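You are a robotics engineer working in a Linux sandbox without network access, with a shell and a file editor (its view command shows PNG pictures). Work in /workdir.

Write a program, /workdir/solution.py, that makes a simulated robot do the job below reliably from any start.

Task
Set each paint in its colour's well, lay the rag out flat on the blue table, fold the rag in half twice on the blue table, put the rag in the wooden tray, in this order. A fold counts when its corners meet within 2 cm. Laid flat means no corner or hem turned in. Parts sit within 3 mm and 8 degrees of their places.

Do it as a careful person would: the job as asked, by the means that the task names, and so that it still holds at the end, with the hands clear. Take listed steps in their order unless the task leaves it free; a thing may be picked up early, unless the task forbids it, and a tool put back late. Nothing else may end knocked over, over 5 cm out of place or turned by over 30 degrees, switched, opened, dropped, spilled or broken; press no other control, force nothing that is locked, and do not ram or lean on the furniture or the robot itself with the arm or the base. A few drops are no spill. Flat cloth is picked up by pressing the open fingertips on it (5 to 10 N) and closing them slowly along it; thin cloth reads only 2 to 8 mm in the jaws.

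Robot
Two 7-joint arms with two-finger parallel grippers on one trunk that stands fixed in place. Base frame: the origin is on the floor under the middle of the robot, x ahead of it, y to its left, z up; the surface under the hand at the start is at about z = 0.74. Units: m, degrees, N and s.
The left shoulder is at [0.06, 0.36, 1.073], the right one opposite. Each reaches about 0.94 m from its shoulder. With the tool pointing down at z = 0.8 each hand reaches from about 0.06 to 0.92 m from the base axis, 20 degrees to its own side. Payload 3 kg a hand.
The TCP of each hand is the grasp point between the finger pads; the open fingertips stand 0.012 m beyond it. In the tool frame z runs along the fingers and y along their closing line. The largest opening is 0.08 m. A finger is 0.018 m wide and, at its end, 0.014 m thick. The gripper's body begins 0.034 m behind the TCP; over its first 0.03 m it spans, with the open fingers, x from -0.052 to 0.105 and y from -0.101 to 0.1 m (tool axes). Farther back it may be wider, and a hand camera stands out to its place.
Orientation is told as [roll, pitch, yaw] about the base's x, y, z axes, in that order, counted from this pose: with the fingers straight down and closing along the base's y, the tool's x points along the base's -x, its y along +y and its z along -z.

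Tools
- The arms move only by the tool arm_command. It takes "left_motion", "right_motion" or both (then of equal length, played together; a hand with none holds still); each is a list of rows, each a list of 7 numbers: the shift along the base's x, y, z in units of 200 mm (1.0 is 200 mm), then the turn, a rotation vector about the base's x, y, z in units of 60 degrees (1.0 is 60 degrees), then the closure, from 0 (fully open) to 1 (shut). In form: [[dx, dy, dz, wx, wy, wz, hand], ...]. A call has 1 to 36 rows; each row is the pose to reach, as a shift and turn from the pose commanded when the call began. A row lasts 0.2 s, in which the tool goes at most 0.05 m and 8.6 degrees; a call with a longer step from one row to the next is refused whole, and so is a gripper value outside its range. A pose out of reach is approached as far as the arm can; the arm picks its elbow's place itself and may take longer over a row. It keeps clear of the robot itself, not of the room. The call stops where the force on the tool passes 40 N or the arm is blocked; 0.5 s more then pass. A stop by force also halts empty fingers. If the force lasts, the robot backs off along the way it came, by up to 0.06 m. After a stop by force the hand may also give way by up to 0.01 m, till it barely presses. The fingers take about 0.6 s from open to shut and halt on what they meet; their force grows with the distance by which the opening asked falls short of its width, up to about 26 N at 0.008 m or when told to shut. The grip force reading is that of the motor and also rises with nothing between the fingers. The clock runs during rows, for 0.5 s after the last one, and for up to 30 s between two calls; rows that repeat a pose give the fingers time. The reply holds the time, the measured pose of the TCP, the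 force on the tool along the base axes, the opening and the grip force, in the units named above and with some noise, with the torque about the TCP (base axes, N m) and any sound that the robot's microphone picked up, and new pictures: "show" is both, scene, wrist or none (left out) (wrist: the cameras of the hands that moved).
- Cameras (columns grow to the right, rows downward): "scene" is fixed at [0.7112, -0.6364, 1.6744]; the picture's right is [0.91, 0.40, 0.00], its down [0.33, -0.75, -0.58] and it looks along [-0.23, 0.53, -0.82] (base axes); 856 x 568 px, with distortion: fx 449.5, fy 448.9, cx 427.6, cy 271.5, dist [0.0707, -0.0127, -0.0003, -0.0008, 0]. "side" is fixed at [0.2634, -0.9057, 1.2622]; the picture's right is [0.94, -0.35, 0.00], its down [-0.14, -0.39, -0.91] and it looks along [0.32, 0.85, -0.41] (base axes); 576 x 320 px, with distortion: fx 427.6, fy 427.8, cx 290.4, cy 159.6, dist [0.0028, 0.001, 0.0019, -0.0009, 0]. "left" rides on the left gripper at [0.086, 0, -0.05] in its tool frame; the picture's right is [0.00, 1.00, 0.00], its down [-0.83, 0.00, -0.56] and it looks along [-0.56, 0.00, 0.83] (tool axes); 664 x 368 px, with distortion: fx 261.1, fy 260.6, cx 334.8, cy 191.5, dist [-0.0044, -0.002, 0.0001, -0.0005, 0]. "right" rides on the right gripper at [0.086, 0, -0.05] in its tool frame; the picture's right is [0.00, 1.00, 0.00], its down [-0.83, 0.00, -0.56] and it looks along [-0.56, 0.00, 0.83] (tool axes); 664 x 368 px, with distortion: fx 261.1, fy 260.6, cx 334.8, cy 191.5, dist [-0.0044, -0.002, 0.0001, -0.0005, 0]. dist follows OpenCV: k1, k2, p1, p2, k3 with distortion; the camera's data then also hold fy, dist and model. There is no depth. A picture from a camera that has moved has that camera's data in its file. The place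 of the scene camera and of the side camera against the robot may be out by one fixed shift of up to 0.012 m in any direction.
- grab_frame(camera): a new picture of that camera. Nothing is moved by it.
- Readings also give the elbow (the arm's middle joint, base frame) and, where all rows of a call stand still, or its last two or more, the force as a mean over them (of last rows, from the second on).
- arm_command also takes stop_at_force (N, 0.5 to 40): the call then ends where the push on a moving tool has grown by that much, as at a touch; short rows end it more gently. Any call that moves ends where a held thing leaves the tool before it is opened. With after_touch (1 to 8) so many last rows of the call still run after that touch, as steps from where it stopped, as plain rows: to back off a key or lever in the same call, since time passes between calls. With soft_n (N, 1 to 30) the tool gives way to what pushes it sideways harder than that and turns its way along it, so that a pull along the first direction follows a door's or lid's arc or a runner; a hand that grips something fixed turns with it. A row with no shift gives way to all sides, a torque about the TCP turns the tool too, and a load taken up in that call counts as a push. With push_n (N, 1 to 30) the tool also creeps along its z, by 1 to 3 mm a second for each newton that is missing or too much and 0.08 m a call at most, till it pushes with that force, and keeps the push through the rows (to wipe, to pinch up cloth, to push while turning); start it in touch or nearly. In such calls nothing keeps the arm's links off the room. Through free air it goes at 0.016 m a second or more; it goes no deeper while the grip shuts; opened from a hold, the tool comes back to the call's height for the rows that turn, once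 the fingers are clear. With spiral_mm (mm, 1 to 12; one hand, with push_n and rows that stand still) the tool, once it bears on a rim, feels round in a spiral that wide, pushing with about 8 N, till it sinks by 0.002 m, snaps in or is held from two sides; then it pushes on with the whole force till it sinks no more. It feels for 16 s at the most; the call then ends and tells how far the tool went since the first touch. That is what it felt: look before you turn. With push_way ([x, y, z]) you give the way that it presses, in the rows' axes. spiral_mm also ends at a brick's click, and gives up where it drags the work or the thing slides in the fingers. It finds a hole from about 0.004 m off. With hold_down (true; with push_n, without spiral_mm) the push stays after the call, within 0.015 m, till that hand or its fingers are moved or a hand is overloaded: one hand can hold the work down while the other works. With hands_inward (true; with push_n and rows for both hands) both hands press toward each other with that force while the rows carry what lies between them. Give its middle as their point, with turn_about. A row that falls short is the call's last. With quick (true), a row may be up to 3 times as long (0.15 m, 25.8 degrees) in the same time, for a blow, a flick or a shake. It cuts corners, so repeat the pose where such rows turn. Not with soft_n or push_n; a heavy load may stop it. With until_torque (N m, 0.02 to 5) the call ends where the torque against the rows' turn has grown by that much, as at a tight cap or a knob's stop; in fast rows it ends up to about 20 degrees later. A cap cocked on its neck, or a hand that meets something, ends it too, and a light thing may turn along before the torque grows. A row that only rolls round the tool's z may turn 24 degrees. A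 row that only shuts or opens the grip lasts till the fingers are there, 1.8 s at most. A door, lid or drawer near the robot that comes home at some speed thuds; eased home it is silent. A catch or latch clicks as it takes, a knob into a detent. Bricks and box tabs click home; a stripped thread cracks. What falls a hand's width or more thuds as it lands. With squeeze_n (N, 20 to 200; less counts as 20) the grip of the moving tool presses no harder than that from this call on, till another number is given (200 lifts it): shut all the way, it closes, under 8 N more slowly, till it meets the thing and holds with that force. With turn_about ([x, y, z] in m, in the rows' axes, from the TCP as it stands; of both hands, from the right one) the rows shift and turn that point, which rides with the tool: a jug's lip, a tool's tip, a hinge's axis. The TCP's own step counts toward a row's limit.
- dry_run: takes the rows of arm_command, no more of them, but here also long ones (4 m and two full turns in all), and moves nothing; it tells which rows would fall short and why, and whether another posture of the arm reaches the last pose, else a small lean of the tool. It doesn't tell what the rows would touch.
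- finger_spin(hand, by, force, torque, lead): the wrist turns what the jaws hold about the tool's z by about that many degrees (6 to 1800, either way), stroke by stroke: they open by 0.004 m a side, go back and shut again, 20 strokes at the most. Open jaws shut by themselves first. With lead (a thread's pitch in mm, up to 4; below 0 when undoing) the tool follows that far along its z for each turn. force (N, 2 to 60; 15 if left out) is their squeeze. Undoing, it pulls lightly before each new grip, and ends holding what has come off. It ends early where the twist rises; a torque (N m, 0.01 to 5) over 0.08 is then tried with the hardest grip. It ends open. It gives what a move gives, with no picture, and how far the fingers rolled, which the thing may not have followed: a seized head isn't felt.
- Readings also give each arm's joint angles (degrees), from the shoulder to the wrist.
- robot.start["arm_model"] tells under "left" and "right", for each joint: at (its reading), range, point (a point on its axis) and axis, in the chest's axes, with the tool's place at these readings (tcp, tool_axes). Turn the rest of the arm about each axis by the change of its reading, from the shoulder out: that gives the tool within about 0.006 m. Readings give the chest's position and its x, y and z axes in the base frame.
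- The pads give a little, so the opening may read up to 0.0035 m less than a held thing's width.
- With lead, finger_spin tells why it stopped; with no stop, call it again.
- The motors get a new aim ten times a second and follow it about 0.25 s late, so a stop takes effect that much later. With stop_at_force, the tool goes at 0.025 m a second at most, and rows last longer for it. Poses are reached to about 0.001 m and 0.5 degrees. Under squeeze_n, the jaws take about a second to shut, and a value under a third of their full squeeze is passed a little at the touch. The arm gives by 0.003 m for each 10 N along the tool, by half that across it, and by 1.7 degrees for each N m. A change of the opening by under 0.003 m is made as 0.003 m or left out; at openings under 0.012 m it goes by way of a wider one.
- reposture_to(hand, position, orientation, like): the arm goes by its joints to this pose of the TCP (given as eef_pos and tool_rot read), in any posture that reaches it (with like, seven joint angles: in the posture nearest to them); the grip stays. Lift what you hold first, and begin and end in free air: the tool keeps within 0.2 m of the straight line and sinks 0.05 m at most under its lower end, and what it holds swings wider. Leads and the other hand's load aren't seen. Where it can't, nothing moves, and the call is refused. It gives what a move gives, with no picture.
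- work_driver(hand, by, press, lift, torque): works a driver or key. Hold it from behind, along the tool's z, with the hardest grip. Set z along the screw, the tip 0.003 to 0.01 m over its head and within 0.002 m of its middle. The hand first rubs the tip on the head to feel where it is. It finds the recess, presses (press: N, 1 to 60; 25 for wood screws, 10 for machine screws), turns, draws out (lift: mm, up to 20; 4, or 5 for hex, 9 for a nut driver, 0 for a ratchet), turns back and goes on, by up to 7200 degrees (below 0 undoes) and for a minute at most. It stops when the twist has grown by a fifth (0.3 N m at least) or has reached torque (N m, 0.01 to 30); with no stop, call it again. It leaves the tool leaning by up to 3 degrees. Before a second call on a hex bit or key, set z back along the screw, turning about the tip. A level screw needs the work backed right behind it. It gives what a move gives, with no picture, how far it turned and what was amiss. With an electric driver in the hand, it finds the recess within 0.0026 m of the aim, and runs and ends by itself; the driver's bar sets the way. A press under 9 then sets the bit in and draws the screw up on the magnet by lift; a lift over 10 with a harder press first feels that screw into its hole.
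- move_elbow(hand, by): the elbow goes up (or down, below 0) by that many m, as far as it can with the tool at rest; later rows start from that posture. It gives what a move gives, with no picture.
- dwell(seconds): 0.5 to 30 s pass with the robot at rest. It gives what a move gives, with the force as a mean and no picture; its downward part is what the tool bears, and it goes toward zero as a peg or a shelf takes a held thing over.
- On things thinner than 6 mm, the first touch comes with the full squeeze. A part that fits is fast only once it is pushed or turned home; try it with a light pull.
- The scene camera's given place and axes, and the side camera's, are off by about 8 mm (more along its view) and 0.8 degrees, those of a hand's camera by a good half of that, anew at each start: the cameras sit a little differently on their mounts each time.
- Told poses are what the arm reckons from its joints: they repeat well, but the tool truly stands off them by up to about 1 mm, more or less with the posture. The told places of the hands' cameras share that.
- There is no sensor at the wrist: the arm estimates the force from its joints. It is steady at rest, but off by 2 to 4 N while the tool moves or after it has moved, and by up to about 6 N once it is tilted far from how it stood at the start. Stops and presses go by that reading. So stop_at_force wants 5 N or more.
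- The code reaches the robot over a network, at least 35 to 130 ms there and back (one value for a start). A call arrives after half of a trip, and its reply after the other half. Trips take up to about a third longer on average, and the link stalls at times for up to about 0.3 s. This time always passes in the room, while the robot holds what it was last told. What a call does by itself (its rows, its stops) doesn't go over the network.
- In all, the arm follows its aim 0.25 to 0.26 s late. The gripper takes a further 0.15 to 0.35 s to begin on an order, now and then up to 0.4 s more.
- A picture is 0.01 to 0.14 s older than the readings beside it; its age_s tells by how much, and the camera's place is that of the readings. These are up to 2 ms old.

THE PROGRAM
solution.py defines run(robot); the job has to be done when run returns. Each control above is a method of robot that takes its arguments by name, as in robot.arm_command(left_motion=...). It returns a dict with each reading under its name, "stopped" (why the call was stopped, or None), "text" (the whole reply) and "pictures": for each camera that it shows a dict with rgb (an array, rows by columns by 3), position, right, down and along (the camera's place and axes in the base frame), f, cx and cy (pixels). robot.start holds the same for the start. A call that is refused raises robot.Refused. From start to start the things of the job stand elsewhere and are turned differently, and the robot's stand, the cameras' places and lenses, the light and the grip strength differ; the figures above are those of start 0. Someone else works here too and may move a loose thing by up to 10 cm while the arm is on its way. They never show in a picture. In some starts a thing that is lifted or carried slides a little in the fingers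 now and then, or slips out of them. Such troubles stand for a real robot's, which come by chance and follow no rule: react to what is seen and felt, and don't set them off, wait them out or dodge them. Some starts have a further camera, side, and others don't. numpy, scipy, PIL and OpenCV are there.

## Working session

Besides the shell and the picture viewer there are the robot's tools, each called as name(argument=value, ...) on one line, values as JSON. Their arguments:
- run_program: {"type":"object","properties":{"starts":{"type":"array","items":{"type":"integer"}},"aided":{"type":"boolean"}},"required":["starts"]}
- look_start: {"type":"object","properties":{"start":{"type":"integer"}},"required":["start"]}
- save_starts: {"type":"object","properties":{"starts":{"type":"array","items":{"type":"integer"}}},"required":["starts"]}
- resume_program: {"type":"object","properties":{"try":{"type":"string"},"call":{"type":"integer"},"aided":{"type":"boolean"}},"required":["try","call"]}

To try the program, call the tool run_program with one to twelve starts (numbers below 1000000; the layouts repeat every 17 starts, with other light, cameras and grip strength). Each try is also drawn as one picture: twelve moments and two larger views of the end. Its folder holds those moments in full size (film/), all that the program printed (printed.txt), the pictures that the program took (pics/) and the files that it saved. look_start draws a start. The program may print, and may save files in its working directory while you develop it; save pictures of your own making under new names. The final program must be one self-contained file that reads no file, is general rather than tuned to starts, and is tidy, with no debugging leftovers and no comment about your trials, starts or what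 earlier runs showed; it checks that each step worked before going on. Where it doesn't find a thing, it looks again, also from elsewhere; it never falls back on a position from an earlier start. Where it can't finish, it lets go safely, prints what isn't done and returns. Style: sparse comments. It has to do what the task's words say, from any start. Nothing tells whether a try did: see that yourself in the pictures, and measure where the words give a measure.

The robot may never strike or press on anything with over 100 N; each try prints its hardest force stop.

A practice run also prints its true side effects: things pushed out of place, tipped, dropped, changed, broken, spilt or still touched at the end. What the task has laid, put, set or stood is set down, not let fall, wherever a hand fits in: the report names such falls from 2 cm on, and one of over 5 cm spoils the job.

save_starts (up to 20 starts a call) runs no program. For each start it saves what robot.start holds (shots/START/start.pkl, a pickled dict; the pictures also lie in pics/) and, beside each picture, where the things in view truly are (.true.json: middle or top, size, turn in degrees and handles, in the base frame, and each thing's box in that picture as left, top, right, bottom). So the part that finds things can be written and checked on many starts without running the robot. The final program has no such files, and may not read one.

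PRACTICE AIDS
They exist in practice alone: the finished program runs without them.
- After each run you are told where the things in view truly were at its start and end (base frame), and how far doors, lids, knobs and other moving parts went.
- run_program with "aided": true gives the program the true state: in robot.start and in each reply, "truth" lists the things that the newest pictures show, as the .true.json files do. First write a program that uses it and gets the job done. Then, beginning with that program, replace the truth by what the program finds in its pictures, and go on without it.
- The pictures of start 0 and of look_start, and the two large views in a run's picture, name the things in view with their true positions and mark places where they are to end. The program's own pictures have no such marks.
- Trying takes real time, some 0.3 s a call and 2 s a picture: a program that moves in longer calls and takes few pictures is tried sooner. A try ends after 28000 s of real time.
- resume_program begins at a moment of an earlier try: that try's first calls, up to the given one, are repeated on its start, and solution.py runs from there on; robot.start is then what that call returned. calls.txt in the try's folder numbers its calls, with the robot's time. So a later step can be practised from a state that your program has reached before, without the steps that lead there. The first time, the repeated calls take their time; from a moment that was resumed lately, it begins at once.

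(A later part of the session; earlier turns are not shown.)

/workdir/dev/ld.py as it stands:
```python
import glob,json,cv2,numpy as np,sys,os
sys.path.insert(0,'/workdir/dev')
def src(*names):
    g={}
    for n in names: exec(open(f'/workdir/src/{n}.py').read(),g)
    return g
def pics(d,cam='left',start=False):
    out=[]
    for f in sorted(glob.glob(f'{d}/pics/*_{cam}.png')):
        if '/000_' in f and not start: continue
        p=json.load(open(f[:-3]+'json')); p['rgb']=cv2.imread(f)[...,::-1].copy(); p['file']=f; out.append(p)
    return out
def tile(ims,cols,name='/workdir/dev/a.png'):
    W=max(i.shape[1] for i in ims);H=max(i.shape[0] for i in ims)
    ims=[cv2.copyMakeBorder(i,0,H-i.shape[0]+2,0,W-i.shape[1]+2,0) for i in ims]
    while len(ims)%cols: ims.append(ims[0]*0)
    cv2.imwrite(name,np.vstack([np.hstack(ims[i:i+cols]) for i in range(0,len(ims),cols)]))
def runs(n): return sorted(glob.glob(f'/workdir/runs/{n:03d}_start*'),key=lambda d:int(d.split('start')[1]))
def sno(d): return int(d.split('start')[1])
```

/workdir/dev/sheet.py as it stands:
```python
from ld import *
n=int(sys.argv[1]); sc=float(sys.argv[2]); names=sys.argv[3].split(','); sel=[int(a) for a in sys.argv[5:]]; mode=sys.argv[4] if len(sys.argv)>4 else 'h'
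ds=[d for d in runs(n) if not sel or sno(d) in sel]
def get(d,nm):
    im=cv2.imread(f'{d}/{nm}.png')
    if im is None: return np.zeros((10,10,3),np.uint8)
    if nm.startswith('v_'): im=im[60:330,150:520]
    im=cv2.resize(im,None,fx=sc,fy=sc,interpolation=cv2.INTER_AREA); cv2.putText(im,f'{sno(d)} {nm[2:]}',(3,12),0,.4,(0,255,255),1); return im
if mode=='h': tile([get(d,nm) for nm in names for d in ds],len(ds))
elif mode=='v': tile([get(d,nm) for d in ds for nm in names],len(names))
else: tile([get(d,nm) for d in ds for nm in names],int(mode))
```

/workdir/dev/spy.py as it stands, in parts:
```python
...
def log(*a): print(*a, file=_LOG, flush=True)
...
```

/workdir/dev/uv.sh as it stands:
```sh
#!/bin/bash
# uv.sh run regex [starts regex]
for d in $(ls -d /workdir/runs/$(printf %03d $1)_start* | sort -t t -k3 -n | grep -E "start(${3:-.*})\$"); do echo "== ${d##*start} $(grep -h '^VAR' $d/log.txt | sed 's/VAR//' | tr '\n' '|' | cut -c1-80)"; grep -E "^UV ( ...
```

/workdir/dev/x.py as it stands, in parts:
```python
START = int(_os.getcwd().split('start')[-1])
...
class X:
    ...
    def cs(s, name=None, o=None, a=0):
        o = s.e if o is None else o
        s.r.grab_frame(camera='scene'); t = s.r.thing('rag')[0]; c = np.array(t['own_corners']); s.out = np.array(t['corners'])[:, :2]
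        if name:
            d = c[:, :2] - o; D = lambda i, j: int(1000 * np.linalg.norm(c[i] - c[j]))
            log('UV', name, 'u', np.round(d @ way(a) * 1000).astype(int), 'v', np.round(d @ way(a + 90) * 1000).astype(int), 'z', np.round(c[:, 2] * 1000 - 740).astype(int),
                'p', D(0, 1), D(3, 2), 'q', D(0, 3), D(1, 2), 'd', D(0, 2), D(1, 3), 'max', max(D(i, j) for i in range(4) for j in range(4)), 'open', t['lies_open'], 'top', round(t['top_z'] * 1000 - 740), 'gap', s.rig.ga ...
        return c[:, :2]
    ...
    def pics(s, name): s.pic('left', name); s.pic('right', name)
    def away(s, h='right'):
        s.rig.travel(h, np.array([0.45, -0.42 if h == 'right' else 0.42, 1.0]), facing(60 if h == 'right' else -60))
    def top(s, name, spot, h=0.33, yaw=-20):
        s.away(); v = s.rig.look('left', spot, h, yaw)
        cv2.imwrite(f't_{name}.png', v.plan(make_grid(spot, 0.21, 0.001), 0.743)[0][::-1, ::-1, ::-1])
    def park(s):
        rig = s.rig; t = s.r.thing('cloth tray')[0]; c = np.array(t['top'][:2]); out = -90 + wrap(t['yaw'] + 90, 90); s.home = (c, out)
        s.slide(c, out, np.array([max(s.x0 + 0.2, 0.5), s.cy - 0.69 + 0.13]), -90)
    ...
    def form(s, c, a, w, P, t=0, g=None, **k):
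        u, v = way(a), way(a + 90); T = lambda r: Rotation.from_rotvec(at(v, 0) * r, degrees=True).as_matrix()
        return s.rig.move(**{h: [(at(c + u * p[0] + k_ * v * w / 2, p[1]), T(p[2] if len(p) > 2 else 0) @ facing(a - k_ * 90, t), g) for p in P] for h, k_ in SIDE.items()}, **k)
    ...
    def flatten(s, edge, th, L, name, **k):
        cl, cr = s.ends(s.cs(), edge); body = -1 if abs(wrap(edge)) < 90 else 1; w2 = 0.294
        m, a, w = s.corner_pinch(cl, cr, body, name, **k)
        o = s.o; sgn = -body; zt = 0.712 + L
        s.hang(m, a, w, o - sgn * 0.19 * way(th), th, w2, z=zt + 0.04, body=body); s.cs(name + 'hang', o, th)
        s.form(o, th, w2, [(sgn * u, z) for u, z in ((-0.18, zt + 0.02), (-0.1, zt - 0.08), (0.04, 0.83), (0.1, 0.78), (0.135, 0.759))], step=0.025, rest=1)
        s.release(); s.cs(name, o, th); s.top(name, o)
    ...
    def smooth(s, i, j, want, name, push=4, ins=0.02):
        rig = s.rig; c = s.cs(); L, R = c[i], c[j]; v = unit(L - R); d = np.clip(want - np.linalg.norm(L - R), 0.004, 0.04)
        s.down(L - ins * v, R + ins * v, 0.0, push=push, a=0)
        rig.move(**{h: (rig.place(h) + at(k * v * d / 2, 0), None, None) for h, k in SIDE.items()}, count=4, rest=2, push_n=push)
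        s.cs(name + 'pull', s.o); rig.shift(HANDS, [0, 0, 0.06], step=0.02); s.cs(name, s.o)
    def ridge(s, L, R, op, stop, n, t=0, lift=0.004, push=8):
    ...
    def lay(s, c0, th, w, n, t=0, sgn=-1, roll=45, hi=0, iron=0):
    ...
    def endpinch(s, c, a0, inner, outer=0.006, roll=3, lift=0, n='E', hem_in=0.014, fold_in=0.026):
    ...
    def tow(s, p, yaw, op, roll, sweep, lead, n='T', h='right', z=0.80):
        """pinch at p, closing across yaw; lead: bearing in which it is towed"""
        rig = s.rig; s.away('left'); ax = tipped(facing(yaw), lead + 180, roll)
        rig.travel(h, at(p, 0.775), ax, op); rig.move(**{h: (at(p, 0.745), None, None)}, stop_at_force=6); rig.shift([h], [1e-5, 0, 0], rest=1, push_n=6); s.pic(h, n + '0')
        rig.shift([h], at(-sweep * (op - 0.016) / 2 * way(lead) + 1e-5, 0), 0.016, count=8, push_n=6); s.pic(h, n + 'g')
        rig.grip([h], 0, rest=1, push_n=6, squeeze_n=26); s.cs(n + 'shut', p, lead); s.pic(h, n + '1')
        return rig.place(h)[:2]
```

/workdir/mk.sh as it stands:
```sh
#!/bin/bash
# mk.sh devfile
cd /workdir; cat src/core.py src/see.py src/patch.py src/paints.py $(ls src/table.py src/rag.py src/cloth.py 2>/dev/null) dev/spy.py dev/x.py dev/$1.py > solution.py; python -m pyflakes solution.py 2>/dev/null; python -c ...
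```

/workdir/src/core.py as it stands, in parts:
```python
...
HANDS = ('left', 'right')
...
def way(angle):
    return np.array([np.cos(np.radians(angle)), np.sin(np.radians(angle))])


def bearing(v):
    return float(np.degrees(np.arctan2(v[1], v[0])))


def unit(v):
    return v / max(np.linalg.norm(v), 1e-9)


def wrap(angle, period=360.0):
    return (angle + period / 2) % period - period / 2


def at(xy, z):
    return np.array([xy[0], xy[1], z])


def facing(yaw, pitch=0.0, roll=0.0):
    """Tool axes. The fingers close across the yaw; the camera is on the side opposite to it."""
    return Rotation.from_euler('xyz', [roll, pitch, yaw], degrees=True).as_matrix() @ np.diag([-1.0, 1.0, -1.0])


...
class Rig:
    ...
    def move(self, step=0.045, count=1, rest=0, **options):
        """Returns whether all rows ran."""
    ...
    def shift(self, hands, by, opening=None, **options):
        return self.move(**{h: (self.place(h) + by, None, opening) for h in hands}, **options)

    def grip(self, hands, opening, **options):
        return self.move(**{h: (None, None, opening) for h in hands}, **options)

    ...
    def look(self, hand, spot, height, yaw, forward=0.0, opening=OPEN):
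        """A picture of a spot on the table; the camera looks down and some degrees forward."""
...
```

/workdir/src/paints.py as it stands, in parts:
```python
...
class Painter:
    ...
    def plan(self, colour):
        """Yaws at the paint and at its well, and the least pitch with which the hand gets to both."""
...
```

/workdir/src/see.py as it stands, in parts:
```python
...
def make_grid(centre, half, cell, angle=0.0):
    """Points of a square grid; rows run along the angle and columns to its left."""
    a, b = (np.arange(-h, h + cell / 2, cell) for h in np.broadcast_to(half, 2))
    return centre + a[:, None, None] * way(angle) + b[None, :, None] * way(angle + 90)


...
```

```bash
cd /workdir; dev/uv.sh 45 'F1|F2hang0|F2hang|F2skim|F2|Tin|T' | cut -c1-150; cd dev; python sheet.py 45 0.55 t_F2,t_T 6
```

```text
== 6  0.044 0 25 T 0|
F1 u [70 73 72 72] v [163 -156 -163 156] z [4 1 2 3] max 325 top 17 gap 256 256
F2hang0 u [-81 -61 -62 -90] v [-101 -67 -68 -97] z [28 313 319 47] max 293 top 337 gap 019 038
F2hang u [-80 -56 -54 -88] v [-101 -67 -68 -97] z [18 305 310 37] max 295 top 325 gap 019 038
F2skim u [-29 140 141 17] v [-94 -67 -68 -123] z [1 183 188 11] max 254 top 204 gap 019 038
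F2 u [-24 12 5 19] v [-54 -67 -68 -87] z [1 3 4 12] max 55 top 46 gap 438 438
Tin u [-95 -82 -90 -57] v [-89 -79 -87 -82] z [15 40 37 6] max 45 top 54 gap 0.08 051
T u [-94 -81 -87 -56] v [-91 -80 -90 -82] z [16 37 36 6] max 43 top 51 gap 0.08 499
== 23  0.048 0 45 T 0|
F1 u [70 72 74 70] v [165 -154 -158 152] z [5 1 2 3] max 322 top 17 gap 265 255
F2hang0 u [-42 -61 -62 -51] v [-61 -68 -68 -71] z [25 314 324 50] max 299 top 341 gap 035 035
F2hang u [-58 -60 -53 -62] v [-63 -68 -68 -67] z [13 303 311 36] max 298 top 324 gap 035 035
F2skim u [-33 138 143 2] v [-61 -68 -68 -68] z [1 183 192 10] max 259 top 206 gap 034 035
F2 u [-16 15 3 17] v [-67 -69 -69 -74] z [1 3 5 10] max 34 top 33 gap 444 445
Tin u [-86 -78 -83 -78] v [-86 -80 -85 -81] z [13 29 31 32] max 21 top 56 gap 0.08 058
T u [-103 -82 -86 -85] v [-69 -79 -87 -77] z [8 23 24 23] max 29 top 48 gap 0.08 498
== 40  0.044 0.002 60 T 0|
F1 u [71 76 73 73] v [164 -155 -161 155] z [6 1 2 12] max 324 top 16 gap 255 255
F2hang0 u [-42 -60 -61 -41] v [-65 -72 -69 -81] z [26 315 319 47] max 293 top 342 gap 036 039
F2hang u [-63 -63 -60 -57] v [-64 -71 -69 -79] z [15 303 305 32] max 290 top 316 gap 034 039
F2skim u [-35 137 138 -13] v [-67 -70 -68 -80] z [1 182 185 1] max 252 top 205 gap 034 039
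F2 u [-12 17 1 9] v [-66 -71 -71 -79] z [1 4 6 1] max 29 top 31 gap 445 437
Tin u [-86 -76 -90 -85] v [-88 -78 -89 -83] z [37 27 33 12] max 25 top 55 gap 798 068
T u [-89 -70 -94 -88] v [-86 -82 -88 -76] z [22 19 20 6] max 24 top 51 gap 798 497
== 57  0.048 0.002 25 T 0|
F1 u [71 76 73 74] v [165 -155 -161 157] z [4 1 3 3] max 325 top 17 gap 264 264
F2hang0 u [-65 -61 -61 -72] v [-88 -65 -66 -97] z [23 309 323 44] max 300 top 339 gap 025 034
F2hang u [-72 -59 -53 -89] v [-92 -65 -65 -91] z [13 299 312 32] max 300 top 325 gap 025 034
F2skim u [-31 138 142 -7] v [-93 -65 -65 -99] z [1 177 189 11] max 257 top 204 gap 025 034
F2 u [-17 12 7 10] v [-70 -64 -64 -78] z [1 5 5 8] max 29 top 44 gap 437 443
Tin u [-93 -81 -86 -74] v [-94 -77 -83 -82] z [30 28 37 6] max 33 top 55 gap 797 053
T u [-79 -88 -94 -65] v [-98 -78 -84 -89] z [8 17 24 6] max 34 top 45 gap 797 502
== 74  0.044 0 45 T 1|
F1 u [57 73 74 98] v [170 -147 -170 141] z [7 1 1 1] max 340 top 17 gap 264 255
F2hang0 u [-48 -62 -61 -44] v [-43 -67 -70 -91] z [20 312 325 54] max 306 top 341 gap 035 035
F2hang u [-60 -60 -51 -48] v [-52 -66 -70 -91] z [10 303 312 41] max 302 top 323 gap 033 035
F2skim u [-33 138 144 10] v [-49 -66 -69 -89] z [1 184 194 10] max 262 top 207 gap 033 035
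F2 u [-23 24 5 19] v [-50 -62 -70 -90] z [1 11 5 9] max 58 top 29 gap 442 444
Tin u [-61 -47 -40 -38] v [-2 -65 -65 -68] z [6 8 6 6] max 69 top 35 gap 801 037
T u [-61 -47 -40 -38] v [-2 -65 -66 -68] z [6 8 6 6] max 69 top 34 gap 801 497
== 91  0.048 0 60 T 1|
F1 u [70 75 73 71] v [165 -155 -160 158] z [5 1 3 4] max 324 top 17 gap 257 265
F2hang0 u [-58 -61 -62 -45] v [-57 -68 -67 -55] z [22 312 323 41] max 301 top 339 gap 036 036
F2hang u [-57 -63 -53 -65] v [-62 -69 -69 -70] z [13 304 310 30] max 297 top 320 gap 036 036
F2skim u [-32 137 143 -5] v [-63 -69 -69 -71] z [1 182 192 9] max 259 top 207 gap 034 036
F2 u [-13 14 7 14] v [-67 -67 -62 -77] z [1 4 3 5] max 29 top 44 gap 444 444
Tin u [-98 -76 -72 -72] v [-68 -79 -89 -76] z [6 9 11 12] max 33 top 52 gap 796 044
T u [-99 -82 -87 -73] v [-68 -80 -87 -77] z [6 8 7 11] max 27 top 49 gap 796 503
== 108  0.044 0.002 25 T 1|
F1 u [70 73 72 72] v [163 -156 -160 156] z [6 1 3 11] max 323 top 17 gap 265 265
F2hang0 u [-49 -61 -61 -46] v [-88 -66 -69 -91] z [27 313 317 43] max 290 top 336 gap 034 0.005
F2hang u [-53 -58 -56 -49] v [-96 -65 -69 -100] z [17 302 307 33] max 291 top 322 gap 034 0.005
F2skim u [-27 138 139 0] v [-94 -65 -69 -99] z [1 179 184 1] max 248 top 201 gap 034 0.005
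F2 u [-15 7 3 11] v [-68 -62 -66 -73] z [1 4 8 1] max 26 top 56 gap 443 443
Tin u [-96 -21 -47 -81] v [76 -8 -45 64] z [6 6 6 6] max 130 top 63 gap 799 032
T u [-96 -21 -49 -81] v [76 -8 -46 64] z [6 6 12 6] max 130 top 56 gap 799 502
== 125  0.048 0.002 45 T 1|
F1 u [72 75 74 73] v [163 -154 -158 156] z [8 1 2 5] max 321 top 17 gap 265 265
 TEXT left row 3 (row 3: the arm would meet the other arm; short by 0.013 m and 0.0 degrees)
F2hang0 u [-47 -60 -61 -54] v [-60 -69 -69 -76] z [26 314 326 48] max 300 top 342 gap 035 035
F2hang u [-57 -60 -53 -57] v [-62 -69 -69 -76] z [13 303 311 33] max 298 top 323 gap 035 035
F2skim u [-34 136 142 -5] v [-59 -68 -69 -75] z [1 182 192 7] max 259 top 205 gap 035 035
F2 u [-14 18 1 15] v [-66 -68 -64 -81] z [1 4 7 7] max 33 top 38 gap 445 445
Tin u [-90 -65 -65 -1] v [-30 -67 -69 -34] z [6 6 6 6] max 89 top 41 gap 0.08 043
T u [-90 -66 -72 0] v [-31 -69 -76 -35] z [6 6 6 6] max 90 top 39 gap 0.08 499
== 142  0.044 0 60 T 2|
F1 u [69 73 72 74] v [163 -155 -163 157] z [5 1 3 3] max 325 top 16 gap 255 255
F2hang0 u [-49 -62 -62 -64] v [-73 -64 -67 -86] z [24 312 316 40] max 292 top 333 gap 031 044
F2hang u [-61 -64 -60 -46] v [-92 -65 -67 -101] z [17 302 305 33] max 289 top 313 gap 027 041
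F2skim u [-22 135 138 8] v [-86 -64 -66 -105] z [1 182 186 12] max 245 top 203 gap 027 041
F2 u [-16 16 3 13] v [-60 -60 -61 -80] z [1 3 8 13] max 37 top 51 gap 439 439
Tin u [-99 -70 -88 -63] v [-82 -78 -83 -80] z [16 23 41 34] max 40 top 63 gap 799 034
T u [-101 -75 -86 -70] v [-82 -84 -95 -96] z [6 6 8 19] max 36 top 58 gap 799 496
== 159  0.048 0 25 T 2|
F1 u [68 74 72 71] v [162 -156 -160 155] z [7 1 2 11] max 322 top 17 gap 255 255
F2hang0 u [-36 -65 -63 -31] v [-69 -70 -69 -84] z [25 311 326 47] max 302 top 340 gap 115 0.007
F2hang u [-38 -57 -51 -34] v [-72 -70 -69 -82] z [15 303 316 35] max 301 top 329 gap 0.011 035
F2skim u [-26 139 144 3] v [-74 -70 -68 -83] z [1 180 194 1] max 257 top 207 gap 0.011 035
F2 u [-15 6 3 15] v [-68 -69 -64 -76] z [1 4 5 1] max 31 top 40 gap 0.044 435
Tin u [-87 -68 -83 -74] v [139 -90 -69 129] z [18 29 54 30] max 230 top 54 gap 0.08 035
T u [-87 -65 -78 -74] v [139 -106 -106 129] z [18 6 6 30] max 246 top 40 gap 0.08 505
== 176  0.044 0.002 45 T 2|
F1 u [49 30 75 37] v [169 -151 -160 154] z [6 1 1 3] max 329 top 30 gap 262 265
 TEXT left row 1 (row 1: the arm would meet the other arm; short by 0.021 m and 0.0 degrees)
F2hang0 u [216 -61 -34 197] v [54 -108 -144 54] z [6 1 37 3] max 320 top 98 gap 018 0.0
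F2hang u [28 -18 -11 16] v [-16 82 63 -3] z [5 129 171 3] max 187 top 272 gap 018 0.0
F2skim u [9 180 216 4] v [-16 39 29 -5] z [1 56 102 3] max 236 top 211 gap 018 0.0
 TEXT left row 2 (row 2: the arm would meet the other arm; short by 0.004 m and 0.0 degrees)
F2 u [0 151 96 4] v [-71 67 65 -63] z [1 6 24 2] max 204 top 113 gap 439 439
Tin u [-131 22 13 -142] v [22 36 21 -15] z [1 18 6 1] max 172 top 66 gap 798 032
T u [-131 23 13 -139] v [22 36 21 -14] z [1 15 6 1] max 170 top 59 gap 798 504
== 193  0.048 0.002 60 T 2|
F1 u [70 88 53 74] v [170 -147 -169 149] z [7 1 1 2] max 338 top 16 gap 255 265
 TEXT left row 2 (row 2: the arm would meet the other arm; short by 0.027 m and 0.0 degrees)
F2hang0 u [-55 -90 -62 -61] v [-74 -82 -61 -70] z [20 312 324 41] max 304 top 340 gap 038 032
F2hang u [-69 -81 -54 -74] v [-81 -84 -61 -74] z [12 321 308 30] max 309 top 321 gap 036 0.003
 TEXT left row 7 (row 7: joint 1 at its end (1 is at the shoulder); short by 0.014 m and 0.0 degrees)
F2skim u [-41 20 48 -12] v [-69 -83 -60 -64] z [1 268 257 1] max 274 top 274 gap 036 0.003
 TEXT left row 1 (row 1: joint 1 at its end (1 is at the shoulder); short by 0.009 m and 3.0 degrees)
F2 u [-19 0 1 10] v [-79 -92 -61 -77] z [1 1 4 1] max 31 top 46 gap 445 439
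 TEXT left row 9 (row 9: joint 1 at its end (1 is at the shoulder); short by 0.01 m and 5.0 degrees)
Tin u [-92 -71 -86 -64] v [-87 -83 -81 -81] z [12 16 23 10] max 28 top 49 gap 0.08 042
T u [-91 -69 -87 -64] v [-93 -111 -92 -82] z [6 6 10 9] max 29 top 47 gap 0.08 498
```

View /workdir/dev/a.png

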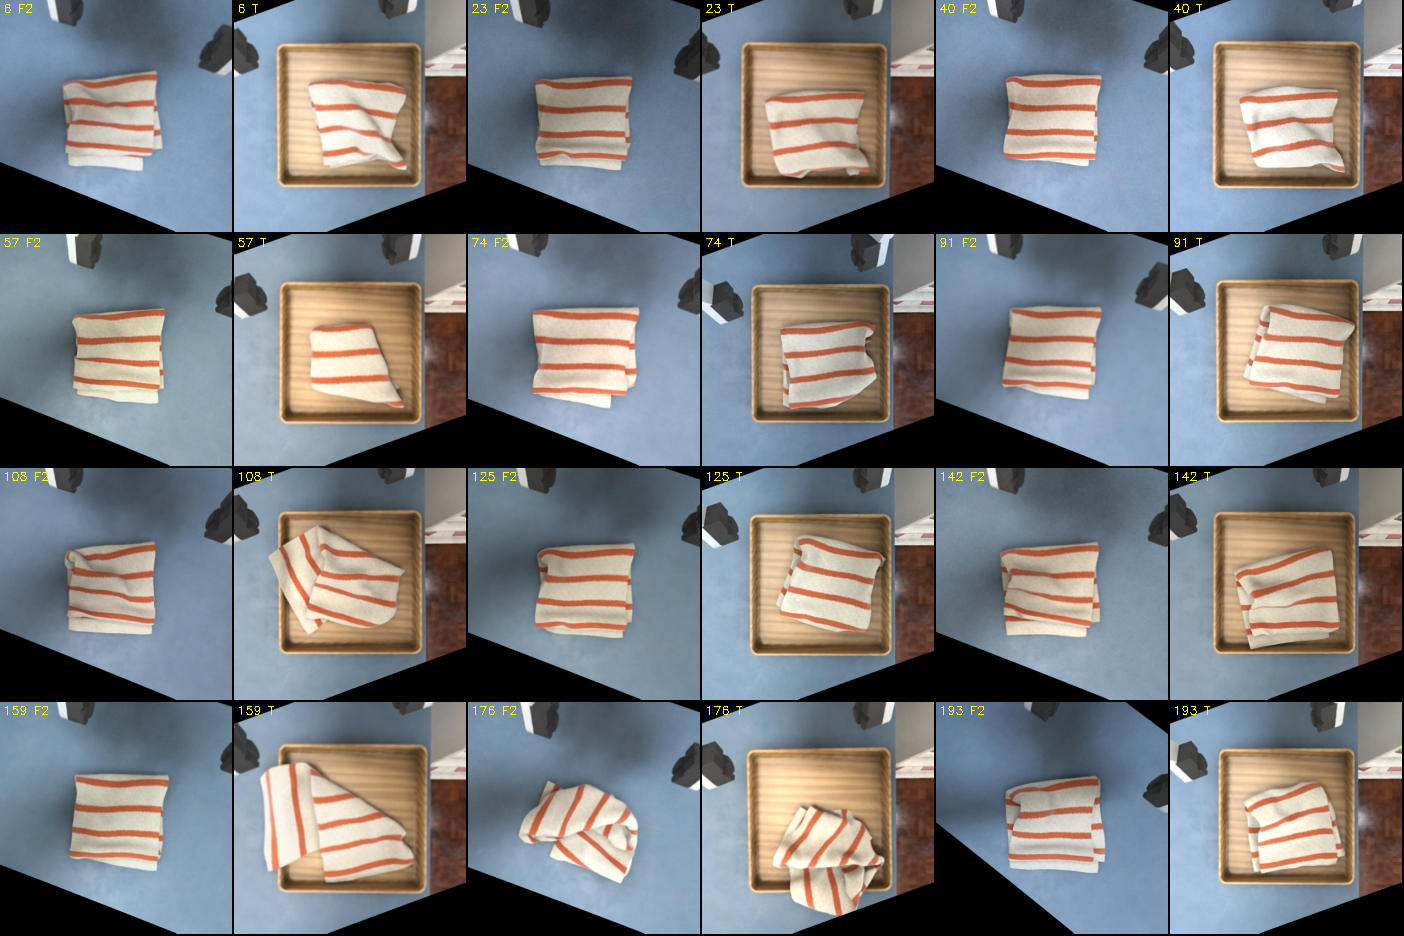

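```bash
cd /workdir; for s in 74 193 176 40; do echo == $s; grep -E "^UV (A|S1|S2|F1down|F1gath|F1shut|F1hang|F1) " runs/045_start$s/log.txt | sed -E 's/  */ /g' | cut -c1-150; done; grep -n -B12 -A4 "meet the other" runs/045_start176/log.txt | head -40 | cut -c1-200; cd dev;  python sheet.py 45 0.6 t_A,v_F1gath_l,v_F1gath_r,v_F1shut_l,v_F1shut_r,t_F1 v 74 193 176 40
```

```text
== 74
UV A u [-154 -149 159 154] v [ 168 -140 -154 152] z [1 5 3 1] p 308 306 q 308 308 d 449 420 max 449 open 0.98 top 12 gap 0.044 0.0436
UV S1 u [-137 -147 160 168] v [ 172 -140 -141 167] z [1 4 2 1] p 312 308 q 305 307 d 431 439 max 439 open 0.97 top 11 gap 0.0 0.0
UV S2 u [-142 -146 171 171] v [ 178 -140 -147 167] z [1 4 1 1] p 318 314 q 313 317 d 451 441 max 451 open 1.0 top 8 gap 0.0 0.0
UV F1down u [-154 -159 159 158] v [ 164 -156 -160 154] z [1 4 1 1] p 319 314 q 311 317 d 449 442 max 449 open 1.0 top 8 gap 0.0583 0.0579
UV F1gath u [-135 -142 142 142] v [ 166 -155 -162 154] z [1 4 1 1] p 321 316 q 276 283 d 428 419 max 428 open 0.91 top 23 gap 0.0238 0.0233
UV F1shut u [-124 -145 141 151] v [ 171 -149 -164 148] z [1 4 1 1] p 320 312 q 275 285 d 426 419 max 426 open 0.91 top 24 gap 0.0022 0.0024
UV F1hang u [161 129 144 156] v [ 167 -147 -173 140] z [41 28 38 16] p 316 313 q 37 31 d 340 289 max 340 open 0.15 top 188 gap 0.0022 0.0024
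UV F1 u [57 73 74 98] v [ 170 -147 -170 141] z [7 1 1 1] p 317 312 q 50 22 d 340 289 max 340 open 0.58 top 17 gap 0.0264 0.0255
== 193
UV A u [-149 -151 156 157] v [ 172 -136 -159 156] z [1 5 3 3] p 308 315 q 306 307 d 450 424 max 450 open 0.99 top 15 gap 0.0441 0.0439
UV S1 u [-138 -154 155 177] v [ 175 -138 -149 168] z [1 4 2 1] p 313 317 q 315 309 d 436 450 max 450 open 1.0 top 11 gap 0.0 0.0
UV S2 u [-140 -154 163 177] v [ 179 -138 -153 166] z [1 4 1 1] p 317 319 q 317 317 d 449 449 max 449 open 1.0 top 7 gap 0.0 0.0
UV F1down u [-157 -159 154 161] v [ 160 -159 -163 158] z [1 4 1 1] p 318 320 q 317 312 d 447 449 max 449 open 1.0 top 6 gap 0.058 0.0559
UV F1gath u [-138 -144 138 147] v [ 163 -158 -164 157] z [1 4 1 1] p 320 320 q 284 281 d 427 428 max 428 open 0.92 top 23 gap 0.0241 0.0242
UV F1shut u [-141 -157 125 140] v [ 165 -152 -167 153] z [1 4 1 1] p 317 320 q 281 282 d 425 425 max 425 open 0.9 top 22 gap 0.0025 0.0025
UV F1hang u [148 130 146 150] v [ 170 -142 -170 150] z [30 11 52 38] p 313 319 q 21 51 d 339 294 max 339 open 0.14 top 187 gap 0.0025 0.0025
UV F1 u [70 88 53 74] v [ 170 -147 -169 149] z [7 1 1 2] p 317 318 q 21 41 d 338 296 max 338 open 0.54 top 16 gap 0.0255 0.0265
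== 176
UV A u [-150 -151 156 156] v [ 171 -138 -160 156] z [1 5 3 1] p 309 316 q 306 307 d 450 425 max 450 open 0.99 top 15 gap 0.0437 0.0435
UV S1 u [-141 -155 155 175] v [ 171 -143 -153 165] z [1 4 2 1] p 314 318 q 316 310 d 438 451 max 451 open 0.99 top 10 gap 0.0 0.0
UV S2 u [-142 -156 161 174] v [ 174 -143 -155 164] z [1 4 1 1] p 317 319 q 316 317 d 447 450 max 450 open 1.0 top 6 gap 0.0 0.0
UV F1down u [-155 -159 159 154] v [ 160 -160 -157 164] z [1 4 1 1] p 319 321 q 309 317 d 445 449 max 449 open 0.99 top 7 gap 0.0564 0.0582
UV F1gath u [-136 -142 144 137] v [ 163 -158 -157 164] z [1 4 1 1] p 321 321 q 273 285 d 425 425 max 425 open 0.9 top 15 gap 0.0219 0.0235
UV F1shut u [-125 -141 137 135] v [ 168 -154 -163 158] z [1 4 1 1] p 322 321 q 260 277 d 422 416 max 422 open 0.86 top 20 gap 0.0032 0.0025
UV F1hang u [138 104 126 137] v [ 171 -143 -153 163] z [48 46 31 68] p 315 318 q 21 28 d 324 308 max 324 open 0.16 top 187 gap 0.0032 0.0025
UV F1 u [49 30 75 37] v [ 169 -151 -160 154] z [6 1 1 3] p 320 315 q 19 46 d 329 305 max 329 open 0.53 top 30 gap 0.0262 0.0265
== 40
UV A u [-151 -151 156 158] v [ 171 -139 -158 146] z [ 1 5 3 23] p 310 304 q 310 307 d 449 420 max 449 open 0.99 top 23 gap 0.0442 0.0442
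UV S1 u [-139 -153 153 174] v [ 171 -141 -148 167] z [1 4 2 8] p 312 315 q 313 306 d 432 449 max 449 open 0.98 top 11 gap 0.0 0.0
UV S2 u [-142 -153 163 174] v [ 176 -141 -153 165] z [1 4 1 8] p 317 318 q 316 316 d 448 447 max 448 open 1.0 top 8 gap 0.0 0.0
UV F1down u [-157 -158 158 158] v [ 159 -159 -158 159] z [1 4 1 8] p 318 317 q 315 316 d 447 448 max 448 open 1.0 top 8 gap 0.0577 0.0582
UV F1gath u [-138 -141 139 143] v [ 162 -159 -161 157] z [1 4 1 8] p 320 318 q 281 280 d 425 425 max 425 open 0.9 top 17 gap 0.0239 0.0231
UV F1shut u [-139 -142 139 139] v [ 162 -159 -161 157] z [1 4 1 8] p 320 318 q 278 281 d 426 422 max 426 open 0.9 top 19 gap 0.0026 0.0026
UV F1hang u [156 119 138 166] v [ 164 -152 -162 151] z [31 29 37 36] p 318 314 q 16 22 d 326 306 max 326 open 0.13 top 187 gap 0.0026 0.0026
UV F1 u [71 76 73 73] v [ 164 -155 -161 155] z [ 6 1 2 12] p 318 316 q 11 7 d 324 309 max 324 open 0.54 top 16 gap 0.0255 0.0255
212-#91 t=124.3 (2s) 9 
213-    l [0.4397, -0.0204, 0.8601] [2.9, -12.1, -54.2] F=[-0.5, -0.5, 1.1] gap=0.055 gf=0.0 q=[48, 16, -3, 138, -1, 13, -7]
214-    r [0.5119, -0.1186, 0.8606] [-2.9, -12.2, 127.1] F=[2.1, 0.1, -0.8] gap=0.0545 gf=0.1 q=[34, 15, -7, 134, 27, 33, -123]
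215-#92 t=125.2 (1s) move_elbow hand=left by=0.2
216-    l [0.4397, -0.0205, 0.8602] [2.9, -12.1, -54.2] F=[-0.6, -0.6, 1.2] gap=0.055 gf=0.0 q=[48, 16, -3, 138, -1, 13, -7]
217-    TEXT left hand out of reach, approached as far as the arm can: row 1
218-#93 t=126.1 (1s) move_elbow hand=right by=0.2
219-    r [0.5119, -0.1185, 0.8605] [-2.9, -12.2, 127.2] F=[1.9, 0.0, -0.7] gap=0.0545 gf=0.1 q=[34, 15, -7, 134, 27, 33, -123]
220-    TEXT right hand out of reach, approached as far as the arm can: row 1
221-#94 t=129.0 (3s) 4 
222-    l [0.4423, -0.0245, 0.8531] [2.9, -12.1, -54.2] F=[-1.6, 0.3, 1.8] gap=0.055 gf=0.1 q=[48, 18, -3, 137, -1, 13, -7]
223-    r [0.5035, -0.1046, 0.8349] [-3.1, -11.7, 127.2] F=[0.7, -0.3, -0.5] gap=0.0545 gf=0.1 q=[-12, 23, 38, 136, -4, 25, -100]
224:    TEXT left hand out of reach, approached as far as the arm can: row 1 (row 1: the arm would meet the other arm; short by 0.021 m and 0.0 degrees)
225-#95 t=133.7 (8s) 3 stop_at_force=6
226-    l [0.4552, -0.0405, 0.7639] [2.9, -12.1, -53.7] F=[-0.2, 1.2, 1.0] gap=0.055 gf=0.1 q=[48, 34, -2, 130, -1, 4, -6]
227-    STOP stopped in row 3 (left hand): the force on the tool changed by as much as was asked; the commanded pose now lies on the row's line, as far along as the tool got
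228-#96 t=136.2 (6s) 3 stop_at_force=6
--
277-#118 pic right
278-#119 t=157.7 (13s) 13 
279-    l [0.5927, 0.0925, 0.7771] [0.3, -13.6, -89.9] F=[-1.0, 26.6, 0.6] gap=0.0018 gf=23.3 q=[-40, 72, 65, 114, -76, 48, -26]
280-    r [0.5962, 0.0118, 0.7775] [0.1, -13.3, 89.5] F=[2.2, -26.7, 3.0] gap=0.0 gf=0.0 q=[10, 45, 24, 108, -11, 25, -53]
281-#120 pic scene
282-UV F2near u [ -1 151 107   1] v [-71  63  62 -64] z [ 1 24  3  3] p 203 164 q 7 48 d 171 197 max 203 open 0.24 top 58 gap 0.0018 0.0
283-#121 pic left
284-#122 pic right
285-#123 t=159.0 (5s) 3 
286-    l [0.5877, 0.0955, 0.7814] [0.2, -13.6, -90.0] F=[0.8, 1.1, 1.9] gap=0.0018 gf=23.5 q=[-41, 71, 65, 115, -75, 48, -26]
287-    r [0.5902, 0.0137, 0.77] [0.3, -13.6, 89.4] F=[1.6, 0.2, 0.7] gap=0.0 gf=0.0 q=[10, 45, 24, 108, -11, 24, -53]
288-    STOP stopped in row 3 (right hand): the force on the tool passed its limit at 47 N (the readings are from after the stop) (hand on the other arm); the commanded pose is now the measured one
289:    TEXT left hand out of reach, approached as far as the arm can: row 2 (row 2: the arm would meet the other arm; short by 0.004 m and 0.0 degrees)
290-#124 pic scene
291-UV F2down u [  0 153 107   1] v [-71  63  62 -64] z [ 1 20  3  3] p 204 164 q 7 49 d 170 198 max 204 open 0.24 top 62 gap 0.0018 0.0
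292-#125 t=161.4 (8s) 3 
293-    l [0.5875, 0.0942, 0.7809] [0.2, -13.7, -90.0] F=[0.2, 0.6, 0.7] gap=0.0439 gf=0.0 q=[-40, 71, 65, 115, -75, 48, -26]
```

View /workdir/dev/a.png

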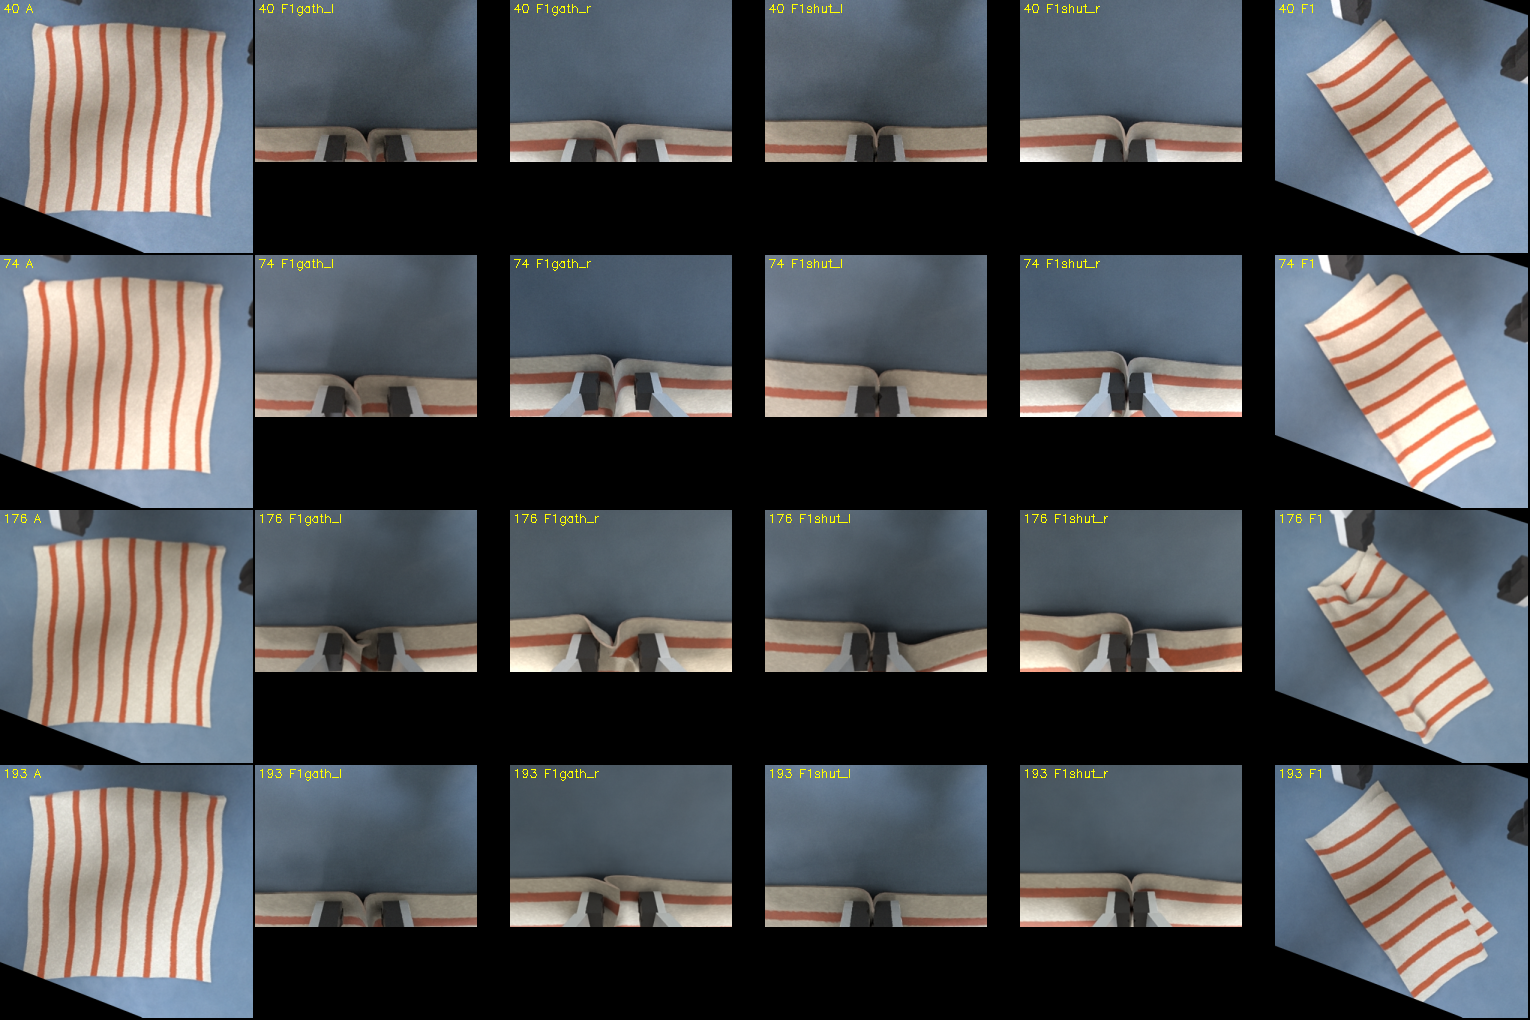

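```bash
cd /workdir
for s in 125 193; do grep -n -B3 "meet the other" runs/045_start$s/log.txt | cut -c1-170; done
cat >> dev/x.py <<'E'
    def classic(s, m, a, w, n='F2', t=-12, end=0.04, z=0.762, roll=0):
        B = s.cs()[s.B].mean(0); u = way(a); D = (B - m) @ u
        s.form(m, a, w, [(0.005, 0.775), (0.04, 0.812), (D / 2 - 0.02, 0.855), (D - 0.095, 0.825)], t, step=0.02, rest=1)
        c = s.cs(n + 'near', B, a); e = c[s.B].mean(0) - s.hem * (w / 2 + s.hem_in) * way(a + 90)
        s.form(e, a, w, [(-end - 0.017, 0.785, roll), (-end, z, roll)], t, step=0.015, rest=1); s.cs(n + 'down', e, a); s.pics(n + 'down')
        return e
E
cat > dev/q8.py <<'E'

def run(robot):
    x = X(robot); rig = x.rig; k = START // 17 % 12
    x.away('left'); x.park(); T = np.array([max(x.x0 + 0.2, 0.5), x.cy - 0.56])
    x.flatten(0, 0, 0.32, 'A')
    x.smooth(3, 1, 0.456, 'S1'); x.smooth(0, 2, 0.450, 'S2')
    c = x.cs(); L, R = (c[0] + c[3]) / 2, (c[1] + c[2]) / 2; v = unit(L - R)
    w = x.ridge(L - 0.016 * v, R + 0.016 * v, 0.059, 0.024, 'F1', lift=0.002)
    c = x.lay(x.o - [0, 0.02], -58, w, 'F1', roll=25)
    inner, lift = [(0.045, 0), (0.045, 0.002)][k // 6]; R = k % 6; log('VAR', inner, lift, 'R', R, 'T', k % 2)
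    m, a, w = x.endpinch(c, 32, inner, lift=lift, fold_in=0.022)
    z, roll, end = [(0.762, 0, 0.04), (0.762, 0, 0.04), (0.762, 0, 0.04), (0.785, 25, 0.035), (0.80, 40, 0.04), (0.775, 0, 0.04)][R]
    e = x.classic(m, a, w, z=z, roll=roll, end=end)
    def go(P, g, **k): x.form(e, a, w, [(u - end, z, r) for u, z, r in P], -12, g=g, **k)
    if R in (1, 5): go([(-0.02, z, roll)], 0.046, count=3, rest=1)
    else: go([(0, z, roll)], 0.046, count=3, rest=1)
    x.cs('F2open', e, a); x.pics('F2open')
    if R == 1: go([(0.03, 0.762, 0)], None, step=0.008, rest=1); x.pics('F2mid'); go([(0.07, 0.762, 0)], None, step=0.008, rest=1)
    if R == 2: go([(0.02, 0.762, 0), (0.04, 0.775, 0)], None, step=0.008, rest=1); x.pics('F2mid'); go([(0.055, 0.775, 0), (0.075, 0.762, 0)], None, step=0.008, rest=1)
    if R == 5: go([(-0.02, 0.764, 0), (0.025, 0.766, 0)], None, step=0.008, rest=1); x.pics('F2mid'); go([(0.07, 0.766, 0)], None, step=0.008, rest=1)
    x.pics('F2swept'); rig.shift(HANDS, [0, 0, 0.07], step=0.02)
    c = x.cs('F2', e, a); mid = e - 0.08 * way(a); x.top('F2', mid, 0.28)
    far = x.out[np.argmax(np.linalg.norm(x.out - c.mean(0), axis=1))]
    if k % 2 == 0:
        lead = bearing(far - c.mean(0)); p = x.tow(far - 0.028 * way(lead), lead + 180, 0.08, 0, 0, lead); end = T + [-0.065, -0.065]; l2 = lead + wrap(-135 - lead)
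    else:
        lead = a + 180; p = mid + (np.max((x.out - mid) @ way(lead)) - 0.022) * way(lead)
        p = x.tow(p, lead + 90, 0.06, 2, 1, lead); end = T + [0, -0.06]; l2 = lead + wrap(-90 - lead)
    yaw = rig.reply['right_tool_rot'][2]; turn = l2 - lead; log('VAR', round(lead), round(turn))
    P = [(p + 0.02 * way(lead), 0.785, 0), (p + 0.04 * way(lead) + [0, -0.1], 0.80, 0.7), (end - 0.26 * way(l2), 0.81, 1), (end - 0.12 * way(l2), 0.815, 1), (end - 0.02 * way(l2), 0.80, 1), (end, 0.769, 1)]
    if k % 2 == 0: P = [(p + 0.02 * way(lead), 0.785, 0), (p + 0.03 * way(lead) + [0, -0.1], 0.80, 0.8), (T + [0.04, 0.17], 0.81, 1.2), (T + [0.01, 0.06], 0.815, 1.1), (end + 0.02, 0.80, 1), (end, 0.769, 1)]
    path = [(at(q, z), facing(yaw + f * turn), None) for q, z, f in P]
    rig.move(right=path[:3], step=0.02); x.cs('Tmid', T, 0); rig.move(right=path[3:], step=0.02, rest=1); x.cs('Tin', T, 0)
    rig.grip(['right'], 0.05, count=3, rest=1); rig.shift(['right'], [0, 0, 0.08], step=0.02); x.cs('T', T, 0)
    v = rig.look('right', T, 0.3, 20); cv2.imwrite('t_T.png', v.plan(make_grid(T, 0.21, 0.001), 0.748)[0][::-1, ::-1, ::-1])
E
./mk.sh q8; python dev/dry.py 045_start40 6 23 40 91
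```

```text
221-#94 t=122.9 (2s) 4 
222-    l [0.4568, -0.0339, 0.7873] [3.0, -12.1, -55.3] F=[-1.6, 1.1, 0.4] gap=0.0562 gf=0.0 q=[14, 34, 24, 127, -54, 15, 30]
223-    r [0.522, -0.127, 0.7748] [-3.0, -12.1, 126.1] F=[0.8, -2.5, -2.4] gap=0.0562 gf=0.0 q=[8, 29, 16, 132, 14, 20, -116]
224:    TEXT left hand out of reach, approached as far as the arm can: row 3 (row 3: the arm would meet the other arm; short by 0.013 m and 0.0 degrees)
221-#94 t=131.3 (2s) 4 
222-    l [0.4427, -0.0238, 0.8323] [3.3, -12.0, -56.1] F=[0.7, 0.6, -1.0] gap=0.0645 gf=0.0 q=[53, 21, -7, 137, 6, 10, -15]
223-    r [0.506, -0.1129, 0.81] [-3.1, -12.0, 125.4] F=[-0.1, -0.8, 0.3] gap=0.0645 gf=0.2 q=[8, 23, 19, 135, 14, 23, -112]
224:    TEXT left hand out of reach, approached as far as the arm can: row 2 (row 2: the arm would meet the other arm; short by 0.027 m and 0.0 degrees)
6 ok 145
23 ok 148
40 ok 149
91 ok 148
```

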